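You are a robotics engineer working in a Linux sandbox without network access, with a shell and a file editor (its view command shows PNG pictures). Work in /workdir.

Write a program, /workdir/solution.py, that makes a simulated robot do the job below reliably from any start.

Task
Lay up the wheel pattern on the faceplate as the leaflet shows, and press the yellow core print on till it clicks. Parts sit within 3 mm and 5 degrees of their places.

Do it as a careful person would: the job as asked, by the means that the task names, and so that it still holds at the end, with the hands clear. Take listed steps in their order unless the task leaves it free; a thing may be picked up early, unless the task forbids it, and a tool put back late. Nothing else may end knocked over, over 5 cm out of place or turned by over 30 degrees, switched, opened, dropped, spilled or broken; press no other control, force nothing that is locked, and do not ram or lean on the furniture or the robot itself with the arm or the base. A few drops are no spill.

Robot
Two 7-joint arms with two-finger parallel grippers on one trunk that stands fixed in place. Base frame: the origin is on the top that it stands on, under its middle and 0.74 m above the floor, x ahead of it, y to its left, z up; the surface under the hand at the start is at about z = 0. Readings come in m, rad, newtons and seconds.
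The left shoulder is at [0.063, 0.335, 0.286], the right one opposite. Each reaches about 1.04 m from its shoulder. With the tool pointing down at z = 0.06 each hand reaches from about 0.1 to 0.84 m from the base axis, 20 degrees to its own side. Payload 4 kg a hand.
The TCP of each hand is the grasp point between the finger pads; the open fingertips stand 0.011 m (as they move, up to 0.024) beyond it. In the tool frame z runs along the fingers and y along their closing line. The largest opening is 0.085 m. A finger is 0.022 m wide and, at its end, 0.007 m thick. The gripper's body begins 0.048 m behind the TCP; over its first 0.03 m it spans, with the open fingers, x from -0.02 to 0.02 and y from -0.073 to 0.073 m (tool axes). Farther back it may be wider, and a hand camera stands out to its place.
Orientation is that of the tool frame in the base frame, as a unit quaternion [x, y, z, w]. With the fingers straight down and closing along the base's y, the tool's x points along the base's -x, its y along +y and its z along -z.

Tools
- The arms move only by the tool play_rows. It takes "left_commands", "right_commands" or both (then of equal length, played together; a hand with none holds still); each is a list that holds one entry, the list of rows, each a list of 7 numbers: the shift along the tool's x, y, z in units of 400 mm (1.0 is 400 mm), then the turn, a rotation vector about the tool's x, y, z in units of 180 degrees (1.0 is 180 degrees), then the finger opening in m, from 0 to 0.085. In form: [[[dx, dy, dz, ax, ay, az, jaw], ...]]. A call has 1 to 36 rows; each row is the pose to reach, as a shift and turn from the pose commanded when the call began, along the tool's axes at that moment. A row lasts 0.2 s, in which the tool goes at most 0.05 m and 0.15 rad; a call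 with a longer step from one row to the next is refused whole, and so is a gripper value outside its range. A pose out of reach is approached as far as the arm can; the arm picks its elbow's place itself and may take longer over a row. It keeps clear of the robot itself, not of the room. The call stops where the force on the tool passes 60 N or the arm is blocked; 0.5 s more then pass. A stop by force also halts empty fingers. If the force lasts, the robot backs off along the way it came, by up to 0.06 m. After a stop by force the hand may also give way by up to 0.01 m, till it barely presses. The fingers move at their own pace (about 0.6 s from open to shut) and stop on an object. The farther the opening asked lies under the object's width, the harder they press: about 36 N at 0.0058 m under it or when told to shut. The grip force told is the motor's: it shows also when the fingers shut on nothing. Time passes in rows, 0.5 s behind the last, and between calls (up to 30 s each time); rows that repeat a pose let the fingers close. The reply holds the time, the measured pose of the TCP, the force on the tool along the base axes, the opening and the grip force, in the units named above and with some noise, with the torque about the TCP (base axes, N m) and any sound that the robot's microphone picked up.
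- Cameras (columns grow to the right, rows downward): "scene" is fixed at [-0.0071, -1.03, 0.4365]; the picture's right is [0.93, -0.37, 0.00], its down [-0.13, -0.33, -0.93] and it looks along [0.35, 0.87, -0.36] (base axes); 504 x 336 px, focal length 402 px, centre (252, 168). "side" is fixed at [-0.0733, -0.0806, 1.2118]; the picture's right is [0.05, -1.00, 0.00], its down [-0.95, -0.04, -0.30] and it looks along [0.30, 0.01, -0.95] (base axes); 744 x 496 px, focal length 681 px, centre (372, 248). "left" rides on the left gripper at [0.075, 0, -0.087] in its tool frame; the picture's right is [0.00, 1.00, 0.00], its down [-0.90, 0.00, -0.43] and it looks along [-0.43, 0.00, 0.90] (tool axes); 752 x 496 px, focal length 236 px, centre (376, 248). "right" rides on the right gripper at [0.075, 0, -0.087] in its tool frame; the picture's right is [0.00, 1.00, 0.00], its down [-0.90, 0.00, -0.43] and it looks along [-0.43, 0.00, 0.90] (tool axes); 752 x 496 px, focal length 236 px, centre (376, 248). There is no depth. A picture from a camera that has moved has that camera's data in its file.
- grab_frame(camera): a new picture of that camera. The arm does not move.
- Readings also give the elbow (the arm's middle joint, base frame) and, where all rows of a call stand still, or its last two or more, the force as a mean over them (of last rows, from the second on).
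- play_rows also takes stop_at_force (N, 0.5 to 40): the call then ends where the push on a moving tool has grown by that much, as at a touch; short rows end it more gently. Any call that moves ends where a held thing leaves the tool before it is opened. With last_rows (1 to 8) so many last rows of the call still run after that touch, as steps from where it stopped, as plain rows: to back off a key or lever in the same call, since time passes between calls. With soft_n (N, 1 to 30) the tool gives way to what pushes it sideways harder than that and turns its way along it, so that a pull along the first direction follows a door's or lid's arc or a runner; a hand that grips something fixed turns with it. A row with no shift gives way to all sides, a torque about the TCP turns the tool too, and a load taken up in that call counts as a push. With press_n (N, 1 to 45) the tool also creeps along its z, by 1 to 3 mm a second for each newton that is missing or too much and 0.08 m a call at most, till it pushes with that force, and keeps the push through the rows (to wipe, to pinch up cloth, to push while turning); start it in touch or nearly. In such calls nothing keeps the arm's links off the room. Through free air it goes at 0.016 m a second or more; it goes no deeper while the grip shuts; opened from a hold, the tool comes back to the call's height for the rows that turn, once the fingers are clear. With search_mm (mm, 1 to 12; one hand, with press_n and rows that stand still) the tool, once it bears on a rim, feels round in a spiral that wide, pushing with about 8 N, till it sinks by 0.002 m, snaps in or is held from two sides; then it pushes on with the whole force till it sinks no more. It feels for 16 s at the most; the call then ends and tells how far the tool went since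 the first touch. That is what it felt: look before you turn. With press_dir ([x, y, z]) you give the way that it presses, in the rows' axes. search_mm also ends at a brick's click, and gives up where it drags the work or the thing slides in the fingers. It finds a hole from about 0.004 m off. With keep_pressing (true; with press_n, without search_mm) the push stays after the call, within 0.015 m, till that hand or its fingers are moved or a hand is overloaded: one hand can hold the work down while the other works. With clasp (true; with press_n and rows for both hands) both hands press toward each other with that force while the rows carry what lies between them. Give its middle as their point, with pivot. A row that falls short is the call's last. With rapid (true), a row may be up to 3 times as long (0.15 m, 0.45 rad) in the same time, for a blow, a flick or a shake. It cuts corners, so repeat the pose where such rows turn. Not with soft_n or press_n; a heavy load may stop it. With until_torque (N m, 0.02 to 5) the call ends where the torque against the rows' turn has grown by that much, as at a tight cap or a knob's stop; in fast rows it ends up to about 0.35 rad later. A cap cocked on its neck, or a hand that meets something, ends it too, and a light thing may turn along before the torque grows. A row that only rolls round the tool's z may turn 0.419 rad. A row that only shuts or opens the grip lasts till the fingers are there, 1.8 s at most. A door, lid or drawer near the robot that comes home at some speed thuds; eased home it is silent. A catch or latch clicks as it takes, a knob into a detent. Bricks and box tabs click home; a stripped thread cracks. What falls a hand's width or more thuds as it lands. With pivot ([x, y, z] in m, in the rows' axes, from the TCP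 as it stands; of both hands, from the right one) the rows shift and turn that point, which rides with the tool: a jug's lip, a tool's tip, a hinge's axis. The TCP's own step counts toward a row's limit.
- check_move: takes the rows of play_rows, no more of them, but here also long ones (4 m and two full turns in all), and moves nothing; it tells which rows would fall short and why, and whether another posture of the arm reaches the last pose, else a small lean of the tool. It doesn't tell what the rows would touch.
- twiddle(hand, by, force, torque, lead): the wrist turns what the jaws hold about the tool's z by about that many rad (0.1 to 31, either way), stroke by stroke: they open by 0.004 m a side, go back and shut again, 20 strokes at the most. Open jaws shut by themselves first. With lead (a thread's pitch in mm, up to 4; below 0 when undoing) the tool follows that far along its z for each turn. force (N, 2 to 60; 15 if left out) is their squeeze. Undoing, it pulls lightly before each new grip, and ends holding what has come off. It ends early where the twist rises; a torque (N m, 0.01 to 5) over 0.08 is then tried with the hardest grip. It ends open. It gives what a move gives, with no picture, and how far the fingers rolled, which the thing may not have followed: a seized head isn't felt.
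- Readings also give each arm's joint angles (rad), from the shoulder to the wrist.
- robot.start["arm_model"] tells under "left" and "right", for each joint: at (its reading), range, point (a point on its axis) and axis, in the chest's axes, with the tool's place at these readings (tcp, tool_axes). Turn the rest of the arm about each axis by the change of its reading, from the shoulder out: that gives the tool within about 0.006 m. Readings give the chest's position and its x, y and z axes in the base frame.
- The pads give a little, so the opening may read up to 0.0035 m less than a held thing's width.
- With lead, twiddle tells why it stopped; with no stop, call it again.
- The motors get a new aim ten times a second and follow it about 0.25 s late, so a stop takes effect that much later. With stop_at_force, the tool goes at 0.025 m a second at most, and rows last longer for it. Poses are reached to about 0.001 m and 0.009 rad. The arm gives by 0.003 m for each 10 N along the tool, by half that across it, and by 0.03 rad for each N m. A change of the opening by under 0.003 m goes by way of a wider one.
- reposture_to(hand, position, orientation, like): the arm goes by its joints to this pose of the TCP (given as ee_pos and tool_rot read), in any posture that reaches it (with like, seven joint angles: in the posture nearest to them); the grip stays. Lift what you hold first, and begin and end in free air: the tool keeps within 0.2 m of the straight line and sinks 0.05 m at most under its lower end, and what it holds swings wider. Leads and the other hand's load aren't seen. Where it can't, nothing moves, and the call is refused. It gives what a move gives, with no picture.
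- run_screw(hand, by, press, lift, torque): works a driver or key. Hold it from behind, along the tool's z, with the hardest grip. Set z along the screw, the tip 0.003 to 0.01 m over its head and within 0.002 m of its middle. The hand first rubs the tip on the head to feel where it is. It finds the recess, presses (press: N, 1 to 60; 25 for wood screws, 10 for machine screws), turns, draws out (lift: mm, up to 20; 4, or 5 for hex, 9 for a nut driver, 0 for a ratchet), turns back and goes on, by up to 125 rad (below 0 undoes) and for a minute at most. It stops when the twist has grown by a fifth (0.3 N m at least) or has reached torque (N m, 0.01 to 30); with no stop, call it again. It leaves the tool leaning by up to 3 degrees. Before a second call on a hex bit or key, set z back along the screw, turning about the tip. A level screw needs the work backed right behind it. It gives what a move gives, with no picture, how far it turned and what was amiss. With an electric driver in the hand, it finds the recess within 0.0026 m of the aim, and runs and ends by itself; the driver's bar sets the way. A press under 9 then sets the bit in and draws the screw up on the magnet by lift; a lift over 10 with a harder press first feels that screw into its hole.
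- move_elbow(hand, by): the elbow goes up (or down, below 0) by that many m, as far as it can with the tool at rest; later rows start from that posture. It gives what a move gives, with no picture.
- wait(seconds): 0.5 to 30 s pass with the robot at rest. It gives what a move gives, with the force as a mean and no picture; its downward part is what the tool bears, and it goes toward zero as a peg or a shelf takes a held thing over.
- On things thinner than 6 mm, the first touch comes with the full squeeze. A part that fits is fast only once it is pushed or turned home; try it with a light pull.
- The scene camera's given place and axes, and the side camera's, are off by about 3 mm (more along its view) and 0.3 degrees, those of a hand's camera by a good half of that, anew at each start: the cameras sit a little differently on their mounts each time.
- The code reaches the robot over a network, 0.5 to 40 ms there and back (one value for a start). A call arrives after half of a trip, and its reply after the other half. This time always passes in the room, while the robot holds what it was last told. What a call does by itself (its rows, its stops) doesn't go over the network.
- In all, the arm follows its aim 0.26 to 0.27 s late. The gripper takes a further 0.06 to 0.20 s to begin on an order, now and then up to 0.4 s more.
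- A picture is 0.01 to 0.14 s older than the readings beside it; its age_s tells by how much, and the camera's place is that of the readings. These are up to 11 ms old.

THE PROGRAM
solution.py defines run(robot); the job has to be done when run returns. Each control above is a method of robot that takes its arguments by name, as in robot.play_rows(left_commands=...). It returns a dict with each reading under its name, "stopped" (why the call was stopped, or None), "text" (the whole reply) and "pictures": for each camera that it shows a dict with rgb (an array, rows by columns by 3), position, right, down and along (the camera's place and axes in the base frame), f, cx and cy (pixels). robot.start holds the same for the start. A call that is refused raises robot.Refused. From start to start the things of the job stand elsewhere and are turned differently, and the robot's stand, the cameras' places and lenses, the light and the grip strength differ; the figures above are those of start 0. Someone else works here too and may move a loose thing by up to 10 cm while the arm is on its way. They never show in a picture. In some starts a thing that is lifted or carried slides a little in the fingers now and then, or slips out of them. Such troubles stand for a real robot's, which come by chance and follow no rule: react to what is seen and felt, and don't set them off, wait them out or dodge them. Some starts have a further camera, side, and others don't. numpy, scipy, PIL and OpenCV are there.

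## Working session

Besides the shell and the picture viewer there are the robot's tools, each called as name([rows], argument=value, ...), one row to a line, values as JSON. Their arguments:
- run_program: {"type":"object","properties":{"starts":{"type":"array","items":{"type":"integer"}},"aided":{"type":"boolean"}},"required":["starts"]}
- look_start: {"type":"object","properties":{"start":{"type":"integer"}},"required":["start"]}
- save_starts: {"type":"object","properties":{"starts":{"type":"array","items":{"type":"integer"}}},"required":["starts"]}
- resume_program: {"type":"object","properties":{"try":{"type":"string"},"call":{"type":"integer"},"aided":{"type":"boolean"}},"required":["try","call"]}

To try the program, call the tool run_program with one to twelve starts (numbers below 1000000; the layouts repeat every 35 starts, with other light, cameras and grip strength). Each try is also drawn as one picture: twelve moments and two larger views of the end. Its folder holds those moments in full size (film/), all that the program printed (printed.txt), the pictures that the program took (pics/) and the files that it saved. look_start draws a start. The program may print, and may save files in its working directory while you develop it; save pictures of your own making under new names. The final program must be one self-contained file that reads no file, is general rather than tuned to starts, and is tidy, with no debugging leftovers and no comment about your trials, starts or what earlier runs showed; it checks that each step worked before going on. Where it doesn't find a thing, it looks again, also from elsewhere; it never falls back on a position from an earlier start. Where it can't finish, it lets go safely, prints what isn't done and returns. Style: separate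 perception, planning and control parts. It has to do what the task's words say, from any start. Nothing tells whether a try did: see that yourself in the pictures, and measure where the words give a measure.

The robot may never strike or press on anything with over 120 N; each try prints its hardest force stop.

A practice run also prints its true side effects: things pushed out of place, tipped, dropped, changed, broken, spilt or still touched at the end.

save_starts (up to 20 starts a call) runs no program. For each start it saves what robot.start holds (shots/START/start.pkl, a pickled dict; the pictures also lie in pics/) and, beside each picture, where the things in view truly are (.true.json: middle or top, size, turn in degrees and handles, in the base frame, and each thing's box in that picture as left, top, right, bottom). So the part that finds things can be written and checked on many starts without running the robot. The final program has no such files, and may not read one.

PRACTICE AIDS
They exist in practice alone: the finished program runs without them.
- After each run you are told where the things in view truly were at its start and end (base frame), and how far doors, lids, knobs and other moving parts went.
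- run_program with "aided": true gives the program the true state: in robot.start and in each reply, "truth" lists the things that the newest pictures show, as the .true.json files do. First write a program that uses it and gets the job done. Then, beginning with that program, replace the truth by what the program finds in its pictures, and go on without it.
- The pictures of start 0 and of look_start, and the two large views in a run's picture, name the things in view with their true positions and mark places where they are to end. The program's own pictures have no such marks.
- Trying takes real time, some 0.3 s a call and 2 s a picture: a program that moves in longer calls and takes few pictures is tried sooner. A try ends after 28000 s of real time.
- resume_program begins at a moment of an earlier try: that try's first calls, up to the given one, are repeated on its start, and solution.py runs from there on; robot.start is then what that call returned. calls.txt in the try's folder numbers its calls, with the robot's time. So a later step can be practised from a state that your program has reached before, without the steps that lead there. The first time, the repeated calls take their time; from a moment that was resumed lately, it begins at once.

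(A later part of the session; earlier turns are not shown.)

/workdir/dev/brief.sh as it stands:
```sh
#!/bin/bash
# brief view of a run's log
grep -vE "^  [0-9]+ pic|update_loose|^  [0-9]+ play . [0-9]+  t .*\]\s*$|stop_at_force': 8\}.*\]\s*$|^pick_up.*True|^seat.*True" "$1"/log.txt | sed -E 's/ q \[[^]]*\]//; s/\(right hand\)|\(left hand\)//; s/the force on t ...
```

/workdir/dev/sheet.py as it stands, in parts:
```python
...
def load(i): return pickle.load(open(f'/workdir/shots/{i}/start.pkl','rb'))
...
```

```bash
cd /workdir; for i in 2 3; do dev/brief.sh runs/008_start$i | grep -v "^find_held.*\] \[\|^choose"; echo; done; python - <<'E'
import pickle
for i in range(4):
    rec=pickle.load(open(f'runs/008_start{i}/rec.pkl','rb'))
    for n,(a,k,r) in enumerate(rec):
        if isinstance(r,dict) and ('click' in r['text'] or 'thud' in r['text']): print(i,n,[l for l in r['text'].split('\n') if 'click' in l or 'thud' in l])
E
```

```text
find_fixtures [0.8s] (True, 0.78, ([0.352, 0.   , 0.028]), ([0.572, 0.024]), [(([ 0.714, -0.522]), 0.13, 0.05)])
calibrate [1.2s] (1.0, ([ 0.3507, -0.0009,  0.028 ]), 0.08, ([ 1.7,  0.1, -1.9, -0. , -0. ,  0. ]))
  27 repo l 0  t 60.9 [0.2144, 0.7044, 0.3518] w 0.0851 F [0.1, 0.8, -1.1]  
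calibrate [1.1s] (1.0, ([ 0.3504, -0.0002,  0.028 ]), -0.12, ([-1.2, -0.3, -0.2,  0.1,  0. ,  0. ]))
  39 repo r 0  t 92.8 [0.3059, -0.6541, 0.3492] w 0.0853 F [0.4, 0.5, 0.6]  
  55 play l 16 {'stop_at_force': 7} t 125.9 [0.3508, 0.0038, 0.0549] w 0.044 F [-1.1, 1.5, 0.0] stopped in row 16 : FORCE
fit_part [0.0s] ('low hub', 'support', 0.86, ([ 0.4,  0.2, -1.1,  0.2, -0.1, -0. ]))
  73 play l 12 {'stop_at_force': 7} t 151.5 [0.3516, 0.0847, 0.0554] w 0.0366 F [-0.5, 1.1, -0.1] stopped in row 12 : FORCE
fit_part [0.0s] ('pine segment', 'support', 0.89, ([0.3, 1. , 0.1, 0.4, 0.2, 0.2]))
  92 play l 12 {'stop_at_force': 7} t 176.8 [0.4363, -0.0009, 0.055] w 0.0369 F [-0.3, 0.4, 0.1] stopped in row 12 : FORCE
fit_part [0.0s] ('pine segment', 'support', 0.92, ([ 0.4, -0.4,  0.3,  0.2, -0.2,  0.1]))
  99 repo l 0  t 191.3 [0.303, 0.662, 0.3502] w 0.0448 F [-0.3, 0.4, 0.6]  
pick_up [0.4s] False
  121 play r 12 {'stop_at_force': 7} t 222.6 [0.35, -0.086, 0.054] w 0.0366 F [-0.7, -0.8, -0.1] stopped in row 12 : FORCE
fit_part [0.0s] ('pine segment', 'support', 0.91, ([ 0.3, -0.8,  0.2, -0.9,  0.3,  0.1]))
  128 repo r 0  t 236.7 [0.2329, -0.711, 0.3506] w 0.0448 F [0.2, 0.4, 0.5]  
  143 play l 12 {'stop_at_force': 7} t 260.0 [0.265, -0.0011, 0.055] w 0.0368 F [-0.1, 0.3, 0.5] stopped in row 12 : FORCE
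fit_part [0.0s] ('pine segment', 'support', 0.91, ([-0.9, -0.2,  0.2,  0.1,  0.1, -0.1]))
  162 play l 13 {'stop_at_force': 7} t 288.3 [0.3523, -0.003, 0.0781] w 0.0473 F [0.1, 1.7, 0.9] stopped in row 11 : FORCE
  163 play l 23 {'press_n': 5, 'press_dir': [0.17460668158928924, 0.019344757570698333, 0.9844482145338611]} t 293.4 [0.3526, -0.003, 0.0666] w 0.0473 F [-3.1, 2.9, 4.2]  
fit_part [0.0s] ('spoke cross', 'support', 0.89, ([ 1.3, -1.1,  1.8,  0.7, -0.2, -0.8]))
  183 play r 7 {'stop_at_force': 7} t 330.5 [0.4113, -0.0601, 0.0794] w 0.0366 F [-0.5, 0.7, 2.3]  
fit_part [0.0s] ('mahogany segment', 'support', 0.95, ([ 0.1,  0. , -1.5, -0.3,  0.3,  0.2]))
  202 play r 7 {'stop_at_force': 7} t 354.6 [0.2901, -0.0608, 0.0784] w 0.0369 F [-0.2, -0.7, 5.1]  
fit_part [0.0s] ('mahogany segment', 'support', 0.95, ([-0. , -0.3, -1.4,  0.4, -0.3, -0.1]))
  221 play r 7 {'stop_at_force': 7} t 381.9 [0.2899, 0.0609, 0.0791] w 0.0368 F [-0.1, -0.5, 5.2]  
fit_part [0.0s] ('mahogany segment', 'support', 0.98, ([ 0.1,  0.3, -1.2, -1.1, -0.4,  0.3]))
  240 play r 7 {'stop_at_force': 7} t 404.9 [0.4214, 0.0464, 0.0797] w 0.0359 F [-0.1, 0.0, 3.5]  
fit_part [0.0s] ('mahogany segment', 'support', 0.96, ([ 0.2,  0.5, -0.6, -0.5,  0.4,  0. ]))
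  247 repo r 0  t 419.8 [0.3052, -0.6519, 0.3535] w 0.0453 F [0.4, 0.8, 0.4]  
  263 play l 11 {'stop_at_force': 7} t 445.4 [0.3515, -0.0022, 0.0803] w 0.0441 F [0.2, 1.1, 3.7]  
fit_part [0.0s] ('tall hub', 'support', 0.9, ([-0. , -0.2, -0.6, -0. ,  0.2, -0. ]))
  281 play l 8 {'stop_at_force': 35} t 467.1 [0.3526, -0.0017, 0.1016] w 0.0306 F [-1.1, 2.7, 16.7]  {'heard': 'snap'}
fit_part [0.0s] ('core print', 'support', 0.88, ([ 0.7, -0.6,  1.6, -0.9, -0.5,  0. ]))

  3 repo r 0  t 13.5 [0.2218, -0.5933, 0.3496] w 0.0855 F [-0.7, -0.4, -0.1]  
find_fixtures [0.8s] (True, 0.68, ([0.252, 0.052, 0.028]), ([0.46, 0.04]), [(([ 0.608, -0.47 ]), 0.13, 0.05)])
calibrate [1.1s] (1.0, ([0.2501, 0.049 , 0.028 ]), 0.06, ([-0.2,  0.6,  0.7,  0.1,  0.1, -0. ]))
  29 repo l 0  t 66.1 [0.2178, 0.7045, 0.3495] w 0.085 F [-0.7, 0.1, 0.5]  
calibrate [1.2s] (1.0, ([0.2504, 0.0497, 0.028 ]), -0.06, ([-1.2,  0.4, -1.5, -0. ,  0.2,  0. ]))
pick_up [0.8s] False
  49 repo r 0  t 108.3 [0.2175, -0.7048, 0.3494] w 0.0607 F [0.8, 0.1, 0.3]  
  65 play l 15 {'stop_at_force': 7} t 140.2 [0.2556, 0.0589, 0.0547] w 0.0418 F [-0.6, 1.0, -0.5] stopped in row 15 : FORCE
fit_part [0.0s] ('low hub', 'support', 0.91, ([ 0.1, -0.2, -1.6, -0.1,  0.1, -0. ]))
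  83 play l 12 {'stop_at_force': 7} t 165.7 [0.3361, 0.0494, 0.054] w 0.0368 F [-0.5, 0.2, 0.2] stopped in row 12 : FORCE
fit_part [0.0s] ('pine segment', 'support', 0.93, ([ 0.7, -0.4, -0. ,  0.3, -0.1, -0.1]))
  105 play r 12 {'stop_at_force': 7} t 207.7 [0.2505, -0.0355, 0.0545] w 0.0367 F [-1.0, 0.0, 0.6] stopped in row 12 : FORCE
fit_part [0.0s] ('pine segment', 'support', 0.89, ([ 0. , -0.7, -0.3, -0.7,  0.4, -0. ]))
  127 play l 12 {'stop_at_force': 7} t 244.3 [0.1669, 0.0675, 0.0547] w 0.0358 F [-0.2, 0.3, 0.4] stopped in row 12 : FORCE
fit_part [0.0s] ('pine segment', 'support', 0.9, ([-0.8, -0.5, -0.1,  0.3, -0.3,  0.2]))
  150 play r 12 {'stop_at_force': 7} t 286.0 [0.2519, 0.1358, 0.055] w 0.0372 F [-0.5, -0.3, 0.6] stopped in row 12 : FORCE
fit_part [0.0s] ('pine segment', 'support', 0.9, ([ 0.2,  0.5, -0.7,  0.4,  0.4,  0.4]))
  172 play l 13 {'stop_at_force': 7} t 321.2 [0.2497, 0.0495, 0.0747] w 0.047 F [0.1, 0.8, -0.1] stopped in row 11 : FORCE
  173 play l 23 {'press_n': 5, 'press_dir': [0.0030625269245492916, 0.007388446157398291, 0.9999680153846]} t 326.4 [0.2496, 0.0492, 0.0638] w 0.047 F [0.7, 4.2, 4.8]  
fit_part [0.0s] ('spoke cross', 'support', 0.83, ([ 0.6, -1.3,  2.3,  0.2, -0.3, -0.5]))
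  191 play l 7 {'stop_at_force': 7} t 350.7 [0.3108, 0.1092, 0.0792] w 0.0367 F [0.4, 0.2, 0.5] stopped in row 7 : FORCE
fit_part [0.0s] ('mahogany segment', 'support', 0.97, ([ 0.8,  0.2, -0.4,  0.3,  0.1, -0. ]))
  212 play r 7 {'stop_at_force': 7} t 387.5 [0.1891, -0.0104, 0.0783] w 0.037 F [-0.6, -0.7, 0.0] stopped in row 7 : FORCE
fit_part [0.0s] ('mahogany segment', 'support', 0.98, ([-0.3, -0.3, -1.5, -0.3, -0.2, -0.2]))
  231 play r 7 {'stop_at_force': 7} t 414.9 [0.3107, -0.0113, 0.0793] w 0.0371 F [-0.5, 0.0, 0.9] stopped in row 7 : FORCE
fit_part [0.0s] ('mahogany segment', 'support', 0.95, ([ 0.4, -0.3, -1.4, -0.7,  0.2,  0.2]))
  238 repo r 0  t 429.3 [0.2695, -0.7072, 0.3507] w 0.0451 F [-0.9, -0.6, -0.3]  
  254 play l 7 {'stop_at_force': 7} t 455.1 [0.1896, 0.11, 0.0791] w 0.0366 F [-0.6, 0.7, 1.6] stopped in row 7 : FORCE
fit_part [0.0s] ('mahogany segment', 'support', 0.99, ([-0.5,  0.4, -0.5,  0.1, -0.5,  0. ]))
  277 play r 11 {'stop_at_force': 7} t 494.1 [0.2522, 0.0506, 0.0805] w 0.0416 F [-3.6, -2.5, 4.7]  
fit_part [0.0s] ('tall hub', 'support', 0.85, ([ 0.1, -0. , -2.1, -0.5, -0.1,  0. ]))
  299 play l 8 {'stop_at_force': 35} t 535.4 [0.2506, 0.0485, 0.0993] w 0.0309 F [-0.3, 0.8, 12.5]  {'heard': 'snap'}
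fit_part [0.0s] ('core print', 'support', 0.88, ([ 0.5, -1. ,  1.8, -1. , -0.2, -0. ]))
```

run_program(starts=[4,5,6,7,8,9,10,11], aided=true)

```text
start 4: the program ran to its end; ended at 493 s after 303 calls; force stops 0; side effects: none; picture: runs/009_start4/film.png
truly, at the start (base frame, m): notched pine segment middle [0.201, 0.344, 0.012], turned -17.0 degrees; mahogany segment middle [0.147, 0.002, 0.012], turned 3.0 degrees; notched pine segment middle [0.314, 0.419, 0.012], turned -168.0 degrees; mahogany segment middle [0.278, -0.045, 0.012], turned -8.0 degrees; notched pine segment middle [0.413, 0.406, 0.012], turned 4.0 degrees; mahogany segment middle [0.393, -0.006, 0.012], turned -23.0 degrees; notched pine segment middle [0.598, 0.475, 0.012], turned -124.0 degrees; mahogany segment middle [0.549, -0.104, 0.012], turned -90.0 degrees; spoke cross middle [0.263, 0.648, 0.006], turned -115.0 degrees; low hub middle [0.128, -0.194, 0.006], turned 71.0 degrees; tall hub middle [0.396, -0.261, 0.012], turned 87.0 degrees; core print middle [0.571, -0.17, 0.014], turned -2.0 degrees; leaflet middle [0.637, 0.176, 0.133], turned -97.0 degrees
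truly, at the end (base frame, m): notched pine segment middle [0.273, 0.199, 0.04], turned 180.0 degrees; mahogany segment middle [0.295, 0.254, 0.064], turned 135.0 degrees; notched pine segment middle [0.35, 0.277, 0.04], turned 90.0 degrees; mahogany segment middle [0.404, 0.254, 0.064], turned 45.0 degrees; notched pine segment middle [0.35, 0.123, 0.04], turned -90.0 degrees; mahogany segment middle [0.404, 0.145, 0.064], turned -45.0 degrees; notched pine segment middle [0.426, 0.2, 0.04], turned 0.0 degrees; mahogany segment middle [0.296, 0.145, 0.064], turned -135.0 degrees; spoke cross middle [0.351, 0.2, 0.046], turned -90.0 degrees; low hub middle [0.351, 0.199, 0.034], turned 78.0 degrees; tall hub middle [0.351, 0.2, 0.064], turned 85.0 degrees; core print middle [0.35, 0.2, 0.09], turned 0.0 degrees

start 5: the program ran to its end; ended at 512 s after 310 calls; force stops 0; side effects: none; picture: runs/009_start5/film.png
truly, at the start (base frame, m): notched pine segment middle [0.164, 0.212, 0.012], turned -9.0 degrees; mahogany segment middle [0.215, -0.331, 0.012], turned 90.0 degrees; notched pine segment middle [0.48, -0.084, 0.012], turned 177.0 degrees; mahogany segment middle [0.188, 0.029, 0.012], turned -158.0 degrees; notched pine segment middle [0.38, 0.189, 0.012], turned -9.0 degrees; mahogany segment middle [0.549, -0.361, 0.012], turned -77.0 degrees; notched pine segment middle [0.478, 0.116, 0.012], turned -6.0 degrees; mahogany segment middle [0.209, -0.47, 0.012], turned 98.0 degrees; spoke cross middle [0.26, 0.487, 0.006], turned -59.0 degrees; low hub middle [0.385, -0.136, 0.006], turned -93.0 degrees; tall hub middle [0.345, -0.351, 0.012], turned -17.0 degrees; core print middle [0.078, -0.141, 0.014], turned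 -48.0 degrees; leaflet middle [0.659, 0.0, 0.133], turned -90.0 degrees
truly, at the end (base frame, m): notched pine segment middle [0.35, 0.076, 0.04], turned 90.0 degrees; mahogany segment middle [0.404, 0.054, 0.064], turned 45.0 degrees; notched pine segment middle [0.273, 0.0, 0.04], turned 180.0 degrees; mahogany segment middle [0.296, -0.055, 0.064], turned -135.0 degrees; notched pine segment middle [0.349, -0.076, 0.04], turned -90.0 degrees; mahogany segment middle [0.405, -0.054, 0.064], turned -45.0 degrees; notched pine segment middle [0.427, -0.001, 0.04], turned 0.0 degrees; mahogany segment middle [0.296, 0.054, 0.064], turned 135.0 degrees; spoke cross middle [0.349, 0.0, 0.046], turned -90.0 degrees; low hub middle [0.35, 0.0, 0.034], turned -93.0 degrees; tall hub middle [0.351, 0.0, 0.064], turned -20.0 degrees; core print middle [0.35, 0.0, 0.09], turned -52.0 degrees

start 6: the program ran to its end; ended at 569 s after 343 calls; force stops 0; side effects: none; picture: runs/009_start6/film.png
truly, at the start (base frame, m): notched pine segment middle [-0.008, 0.545, 0.012], turned 138.0 degrees; mahogany segment middle [0.007, 0.137, 0.012], turned 164.0 degrees; notched pine segment middle [0.2, 0.515, 0.012], turned -13.0 degrees; mahogany segment middle [0.111, 0.194, 0.012], turned 4.0 degrees; notched pine segment middle [0.293, 0.49, 0.012], turned 2.0 degrees; mahogany segment middle [0.304, 0.093, 0.012], turned 4.0 degrees; notched pine segment middle [0.473, 0.518, 0.012], turned -9.0 degrees; mahogany segment middle [0.383, 0.072, 0.012], turned -1.0 degrees; spoke cross middle [0.403, 0.747, 0.006], turned 3.0 degrees; low hub middle [0.181, -0.022, 0.006], turned -130.0 degrees; tall hub middle [0.37, -0.043, 0.012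], turned -1.0 degrees; core print middle [0.376, -0.146, 0.014], turned 175.0 degrees; leaflet middle [0.533, 0.169, 0.133], turned -88.0 degrees; mahogany plank middle [0.6, -0.212, 0.039], turned -92.0 degrees
truly, at the end (base frame, m): notched pine segment middle [0.251, 0.376, 0.04], turned 90.0 degrees; mahogany segment middle [0.196, 0.246, 0.064], turned -135.0 degrees; notched pine segment middle [0.25, 0.224, 0.04], turned -90.0 degrees; mahogany segment middle [0.196, 0.355, 0.064], turned 135.0 degrees; notched pine segment middle [0.327, 0.3, 0.04], turned 0.0 degrees; mahogany segment middle [0.305, 0.354, 0.064], turned 45.0 degrees; notched pine segment middle [0.174, 0.301, 0.04], turned -179.0 degrees; mahogany segment middle [0.305, 0.246, 0.064], turned -45.0 degrees; spoke cross middle [0.25, 0.3, 0.046], turned 0.0 degrees; low hub middle [0.25, 0.301, 0.034], turned -128.0 degrees; tall hub middle [0.251, 0.3, 0.064], turned -1.0 degrees; core print middle [0.25, 0.3, 0.09], turned 175.0 degrees

start 7: the program ran to its end; ended at 136 s after 67 calls; force stops 0; side effects: wheel hub low is still touched; picture: runs/009_start7/film.png
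truly, at the start (base frame, m): notched pine segment middle [0.198, 0.139, 0.012], turned 19.0 degrees; mahogany segment middle [0.15, -0.077, 0.012], turned -69.0 degrees; notched pine segment middle [0.177, 0.309, 0.012], turned -1.0 degrees; mahogany segment middle [0.292, -0.077, 0.012], turned 8.0 degrees; notched pine segment middle [0.332, 0.334, 0.012], turned -172.0 degrees; mahogany segment middle [0.39, -0.119, 0.012], turned 10.0 degrees; notched pine segment middle [0.428, 0.283, 0.012], turned -175.0 degrees; mahogany segment middle [0.484, -0.114, 0.012], turned -2.0 degrees; spoke cross middle [0.312, 0.567, 0.006], turned -84.0 degrees; low hub middle [0.358, -0.305, 0.006], turned 75.0 degrees; tall hub middle [0.143, -0.256, 0.012], turned -60.0 degrees; core print middle [0.507, -0.234, 0.014], turned 73.0 degrees; leaflet middle [0.652, 0.142, 0.133], turned -93.0 degrees
truly, at the end (base frame, m): notched pine segment middle [0.198, 0.139, 0.012], turned 19.0 degrees; mahogany segment middle [0.15, -0.077, 0.012], turned -69.0 degrees; notched pine segment middle [0.177, 0.309, 0.012], turned -1.0 degrees; mahogany segment middle [0.292, -0.077, 0.012], turned 8.0 degrees; notched pine segment middle [0.332, 0.334, 0.012], turned -172.0 degrees; mahogany segment middle [0.39, -0.119, 0.012], turned 10.0 degrees; notched pine segment middle [0.428, 0.283, 0.012], turned -175.0 degrees; mahogany segment middle [0.484, -0.114, 0.012], turned -2.0 degrees; spoke cross middle [0.312, 0.567, 0.006], turned -84.0 degrees; low hub middle [0.35, 0.101, 0.119], turned 65.0 degrees; tall hub middle [0.143, -0.256, 0.012], turned -60.0 degrees; core print middle [0.507, -0.234, 0.014], turned 73.0 degrees; leaflet middle [0.652, 0.142, 0.133], turned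 -93.0 degrees
Not done: no way to put the part down

start 8: the program ran to its end; ended at 516 s after 298 calls; force stops 0; side effects: none; picture: runs/009_start8/film.png
truly, at the start (base frame, m): notched pine segment middle [0.167, 0.163, 0.012], turned 20.0 degrees; mahogany segment middle [0.2, -0.054, 0.012], turned -15.0 degrees; notched pine segment middle [0.295, 0.305, 0.012], turned -32.0 degrees; mahogany segment middle [0.326, -0.227, 0.012], turned -3.0 degrees; notched pine segment middle [0.462, 0.246, 0.012], turned -14.0 degrees; mahogany segment middle [0.403, -0.157, 0.012], turned 2.0 degrees; notched pine segment middle [0.519, 0.453, 0.012], turned -3.0 degrees; mahogany segment middle [0.498, -0.184, 0.012], turned -8.0 degrees; spoke cross middle [0.255, 0.508, 0.006], turned 81.0 degrees; low hub middle [0.512, -0.344, 0.006], turned -1.0 degrees; tall hub middle [0.286, -0.405, 0.012], turned 170.0 degrees; core print middle [0.172, -0.204, 0.014], turned 72.0 degrees; leaflet middle [0.649, 0.142, 0.133], turned -85.0 degrees
truly, at the end (base frame, m): notched pine segment middle [0.35, 0.127, 0.04], turned 90.0 degrees; mahogany segment middle [0.404, 0.103, 0.064], turned 45.0 degrees; notched pine segment middle [0.426, 0.05, 0.04], turned 0.0 degrees; mahogany segment middle [0.297, -0.004, 0.064], turned -135.0 degrees; notched pine segment middle [0.35, -0.027, 0.04], turned -90.0 degrees; mahogany segment middle [0.405, -0.004, 0.064], turned -45.0 degrees; notched pine segment middle [0.273, 0.05, 0.04], turned -180.0 degrees; mahogany segment middle [0.296, 0.104, 0.064], turned 135.0 degrees; spoke cross middle [0.349, 0.05, 0.046], turned 90.0 degrees; low hub middle [0.35, 0.049, 0.034], turned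 -6.0 degrees; tall hub middle [0.35, 0.049, 0.064], turned 167.0 degrees; core print middle [0.35, 0.05, 0.09], turned 69.0 degrees

start 9: the program ran to its end; ended at 555 s after 321 calls; force stops 0; side effects: none; picture: runs/009_start9/film.png
truly, at the start (base frame, m): notched pine segment middle [0.144, 0.151, 0.012], turned -150.0 degrees; mahogany segment middle [0.13, -0.188, 0.012], turned 179.0 degrees; notched pine segment middle [0.272, 0.206, 0.012], turned 6.0 degrees; mahogany segment middle [0.3, -0.228, 0.012], turned -29.0 degrees; notched pine segment middle [0.396, 0.233, 0.012], turned -2.0 degrees; mahogany segment middle [0.464, -0.158, 0.012], turned -94.0 degrees; notched pine segment middle [0.5, 0.208, 0.012], turned -8.0 degrees; mahogany segment middle [0.629, -0.29, 0.012], turned 72.0 degrees; spoke cross middle [0.446, 0.48, 0.006], turned 150.0 degrees; low hub middle [0.389, -0.448, 0.006], turned -150.0 degrees; tall hub middle [0.348, -0.35, 0.012], turned -179.0 degrees; core print middle [0.199, -0.242, 0.014], turned 19.0 degrees; leaflet middle [0.659, 0.0, 0.133], turned -90.0 degrees; mahogany plank middle [0.7, -0.512, 0.039], turned -92.0 degrees
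truly, at the end (base frame, m): notched pine segment middle [0.35, -0.077, 0.04], turned -90.0 degrees; mahogany segment middle [0.296, 0.053, 0.064], turned 135.0 degrees; notched pine segment middle [0.427, 0.0, 0.04], turned 0.0 degrees; mahogany segment middle [0.296, -0.055, 0.064], turned -135.0 degrees; notched pine segment middle [0.35, 0.077, 0.04], turned 90.0 degrees; mahogany segment middle [0.405, -0.054, 0.064], turned -45.0 degrees; notched pine segment middle [0.273, 0.0, 0.04], turned -180.0 degrees; mahogany segment middle [0.405, 0.054, 0.064], turned 45.0 degrees; spoke cross middle [0.35, -0.001, 0.046], turned 90.0 degrees; low hub middle [0.351, 0.0, 0.034], turned -150.0 degrees; tall hub middle [0.351, 0.0, 0.064], turned -179.0 degrees; core print middle [0.35, 0.0, 0.09], turned 14.0 degrees

start 10: the program ran to its end; ended at 525 s after 310 calls; force stops 0; side effects: none; picture: runs/009_start10/film.png
truly, at the start (base frame, m): notched pine segment middle [0.197, -0.061, 0.012], turned 133.0 degrees; mahogany segment middle [0.131, -0.52, 0.012], turned -180.0 degrees; notched pine segment middle [0.315, 0.027, 0.012], turned 3.0 degrees; mahogany segment middle [0.331, -0.428, 0.012], turned -2.0 degrees; notched pine segment middle [0.421, 0.056, 0.012], turned 15.0 degrees; mahogany segment middle [0.407, -0.428, 0.012], turned 1.0 degrees; notched pine segment middle [0.578, 0.065, 0.012], turned -92.0 degrees; mahogany segment middle [0.483, -0.428, 0.012], turned -1.0 degrees; spoke cross middle [0.472, 0.339, 0.006], turned -35.0 degrees; low hub middle [0.151, -0.3, 0.006], turned -161.0 degrees; tall hub middle [0.265, -0.631, 0.012], turned 39.0 degrees; core print middle [0.572, -0.479, 0.014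], turned -103.0 degrees; leaflet middle [0.637, -0.205, 0.133], turned -88.0 degrees
truly, at the end (base frame, m): notched pine segment middle [0.35, -0.123, 0.04], turned 90.0 degrees; mahogany segment middle [0.296, -0.255, 0.064], turned -135.0 degrees; notched pine segment middle [0.427, -0.201, 0.04], turned 0.0 degrees; mahogany segment middle [0.296, -0.145, 0.064], turned 135.0 degrees; notched pine segment middle [0.35, -0.277, 0.04], turned -90.0 degrees; mahogany segment middle [0.404, -0.146, 0.064], turned 45.0 degrees; notched pine segment middle [0.273, -0.201, 0.04], turned -180.0 degrees; mahogany segment middle [0.405, -0.254, 0.064], turned -45.0 degrees; spoke cross middle [0.35, -0.201, 0.046], turned -90.0 degrees; low hub middle [0.35, -0.201, 0.034], turned -129.0 degrees; tall hub middle [0.351, -0.2, 0.064], turned 39.0 degrees; core print middle [0.35, -0.2, 0.09], turned -40.0 degrees; flange clip middle [0.35, 0.98, 0.022], turned -90.0 degrees

start 11: the program ran to its end; ended at 468 s after 293 calls; force stops 0; side effects: none; picture: runs/009_start11/film.png
truly, at the start (base frame, m): notched pine segment middle [0.305, 0.451, 0.012], turned 89.0 degrees; mahogany segment middle [0.105, -0.156, 0.012], turned -170.0 degrees; notched pine segment middle [0.24, 0.144, 0.012], turned 158.0 degrees; mahogany segment middle [0.249, -0.188, 0.012], turned -13.0 degrees; notched pine segment middle [0.356, 0.227, 0.012], turned 3.0 degrees; mahogany segment middle [0.485, -0.207, 0.012], turned 8.0 degrees; notched pine segment middle [0.464, 0.148, 0.012], turned -9.0 degrees; mahogany segment middle [0.398, -0.445, 0.012], turned -15.0 degrees; spoke cross middle [0.517, 0.349, 0.006], turned -118.0 degrees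; low hub middle [0.514, -0.457, 0.006], turned 69.0 degrees; tall hub middle [0.364, -0.229, 0.012], turned 166.0 degrees; core print middle [0.275, -0.336, 0.014], turned -140.0 degrees; leaflet middle [0.638, -0.006, 0.133], turned -90.0 degrees
truly, at the end (base frame, m): notched pine segment middle [0.35, -0.077, 0.04], turned -90.0 degrees; mahogany segment middle [0.296, -0.055, 0.064], turned -135.0 degrees; notched pine segment middle [0.273, 0.0, 0.04], turned 180.0 degrees; mahogany segment middle [0.296, 0.053, 0.064], turned 135.0 degrees; notched pine segment middle [0.35, 0.077, 0.04], turned 90.0 degrees; mahogany segment middle [0.404, 0.054, 0.064], turned 45.0 degrees; notched pine segment middle [0.427, 0.0, 0.04], turned 0.0 degrees; mahogany segment middle [0.405, -0.054, 0.064], turned -45.0 degrees; spoke cross middle [0.35, -0.001, 0.046], turned 180.0 degrees; low hub middle [0.351, 0.0, 0.034], turned 69.0 degrees; tall hub middle [0.35, -0.001, 0.064], turned 161.0 degrees; core print middle [0.35, 0.0, 0.09], turned -126.0 degrees
```

```bash
cd /workdir; ls; ls dev dev/src runs; wc -l dev/src/*; cat dev/brief.sh; cat dev/build.py; cat dev/hook.py; cat dev/traces.py
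```

```text
dev
pics
runs
shots
solution.py
start0
tmp
dev:
brief.sh
build.py
explore_head.py
hook.py
lib.py
m1.py
m2.py
m3.py
m4.py
m5.py
sheet.py
src
t_percept.py
t_plan.py
traces.py
truth.py
util.py

dev/src:
1_base.py
2_perception.py
3_planning.py
4_control.py
5_job.py

runs:
003_start0
004_start0
005_start0
006_start0
007_start0
008_start0
008_start1
008_start2
008_start3
009_start10
009_start11
009_start4
009_start5
009_start6
009_start7
009_start8
009_start9
  323 dev/src/1_base.py
  500 dev/src/2_perception.py
  268 dev/src/3_planning.py
  148 dev/src/4_control.py
  238 dev/src/5_job.py
 1477 total
#!/bin/bash
# brief view of a run's log
grep -vE "^  [0-9]+ pic|update_loose|^  [0-9]+ play . [0-9]+  t .*\]\s*$|stop_at_force': 8\}.*\]\s*$|^pick_up.*True|^seat.*True" "$1"/log.txt | sed -E 's/ q \[[^]]*\]//; s/\(right hand\)|\(left hand\)//; s/the force on the tool changed by as much as was asked.*/FORCE/; s/array//g' | cut -c1-${2:-210}
import glob,sys
src='\n\n'.join(open(f).read() for f in sorted(glob.glob('/workdir/dev/src/*.py')))
if 'final' not in sys.argv: src+=open('/workdir/dev/hook.py').read().replace('#TRACES#',open('/workdir/dev/traces.py').read())
compile(src,'s','exec')
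open('/workdir/solution.py','w').write(src)
print(len(src.splitlines()),'lines')


# ---- development hook (not part of the final program)
import pickle as _pk, time as _tm, traceback as _tb, os as _os
_LOG = open("log.txt", "w")
_REC = []
def _say(*a):
    print(*a, file=_LOG, flush=True)
np.set_printoptions(suppress=True, precision=4, linewidth=200, legacy="1.25")
class _Rec:
    def __init__(s, r):
        s.r, s.start, s.Refused, s.n = r, r.start, r.Refused, 0
        _REC.append(("start", {}, s._slim(r.start)))
    def _slim(s, rep):
        rep = dict(rep)
        rep["pictures"] = {c: {**p, "rgb": cv2.imencode(".png", np.asarray(p["rgb"], np.uint8))[1]} for c, p in (rep.get("pictures") or {}).items()}
        return rep
    def __getattr__(s, name):
        def call(**k):
            s.n += 1
            try:
                rep = getattr(s.r, name)(**k)
            except s.Refused as e:
                _say(s.n, name, "REFUSED", e); _REC.append((name, k, ("refused", str(e)))); raise
            _REC.append((name, k, s._slim(rep)))
            side = k.get("hand") or k.get("camera") or ("left" if "left_commands" in k else "right")
            opts = {a: b for a, b in k.items() if "commands" not in a and a not in ("hand", "camera", "position", "orientation", "like")}
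            if name == "check_move":
                if "every row" not in rep["text"]: _say(" ", s.n, "check", side, rep["text"][:260])
            elif name == "grab_frame":
                _say(" ", s.n, "pic", side)
            else:
                known = ("ee_pos", "tool_rot", "force", "torque", "width", "joint angles", "elbow", "chest", "text", "clock", "pictures", "stopped", "truth", "joints allow")
                _say(" ", s.n, name[:4], side[0], len(k.get(side + "_commands", [[]])[0]), opts or "", "t", rep["clock"], rep[side + "_ee_pos"], "w", rep[side + "_width"], "F", rep[side + "_wrist_force"],
                     "q", np.round(rep[side + "_joint angles"], 1), (rep["stopped"] or "")[:110], {a: b for a, b in rep.items() if not any(x in a for x in known)} or "")
            return rep
        return call
def _mm(step): return np.r_[step[:3] * 1000, np.degrees(step[3:])].round(1)
def _trace(owner, name, show):
    f = getattr(owner, name) if not isinstance(owner, dict) else owner[name]
    def g(*a, **k):
        t = _tm.process_time(); r = f(*a, **k)
        try: text = show(r, *a, **k)
        except Exception as e: text = "trace error " + repr(e)
        if text is not None: _say(f"{name} [{_tm.process_time() - t:.1f}s]", text)
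        return r
    owner.__setitem__(name, g) if isinstance(owner, dict) else setattr(owner, name, g)
def _parts(ps): return "; ".join(f"{p.kind.name[:4]} {p.middle[0]:.3f},{p.middle[1]:.3f},{np.degrees(yaw_of(p.pose)):.0f}" + (f" z{p.middle[2]:.3f} tilt{np.degrees(tilt_of(p.pose)):.0f}" if tilt_of(p.pose) > .03 else "") for p in ps)
#TRACES#
def run(robot):
    try:
        Job(_Rec(robot)).run()
    except Exception:
        _say(_tb.format_exc()); print(_tb.format_exc()[-600:])
    finally:
        _pk.dump(_REC, open("rec.pkl", "wb"))
_G = globals()
_trace(_G, "find_fixtures", lambda r, v, s: (r, s.wall, None if s.plate is None else s.plate[:3, 3], None if s.leaflet is None else s.leaflet[:2, 3], [(p[:2, 3], round(a, 2), round(b, 2)) for p, a, b in s.planks]))
_trace(_G, "calibrate", lambda r, e, v, p: (round(r, 2), e.plate[:3, 3], np.degrees(yaw_of(e.plate)).round(2), _mm(difference(e.mount, CAMERA_MOUNT))))
_trace(_G, "update_loose_parts", lambda r, v, s: _parts(s.loose))
_trace(Job, "choose", lambda r, j, k: (k.name, r and [(s.side, round(s.cost, 1), s.tool[:3, 3].round(3), np.degrees(to_polar(s.tool, j.scene.shoulders[s.side])[2:5]).round()) for s in r], r and round(r[0].grip.cost, 1)))
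_trace(Job, "pick_up", lambda r, *a: r)
_trace(Job, "seat", lambda r, *a: r)
_trace(_G, "fit_part", lambda r, v, p, f=ON_BENCH, *a, **k: None if f is not ON_SEAT else (p.kind.name, "support", round(r[1], 2), _mm(difference(r[0].pose, p.pose))))
_trace(_G, "find_held_part", lambda r, v, l: "NOT MADE OUT" if r is None else _mm(difference(r.pose, l.pose)))
```

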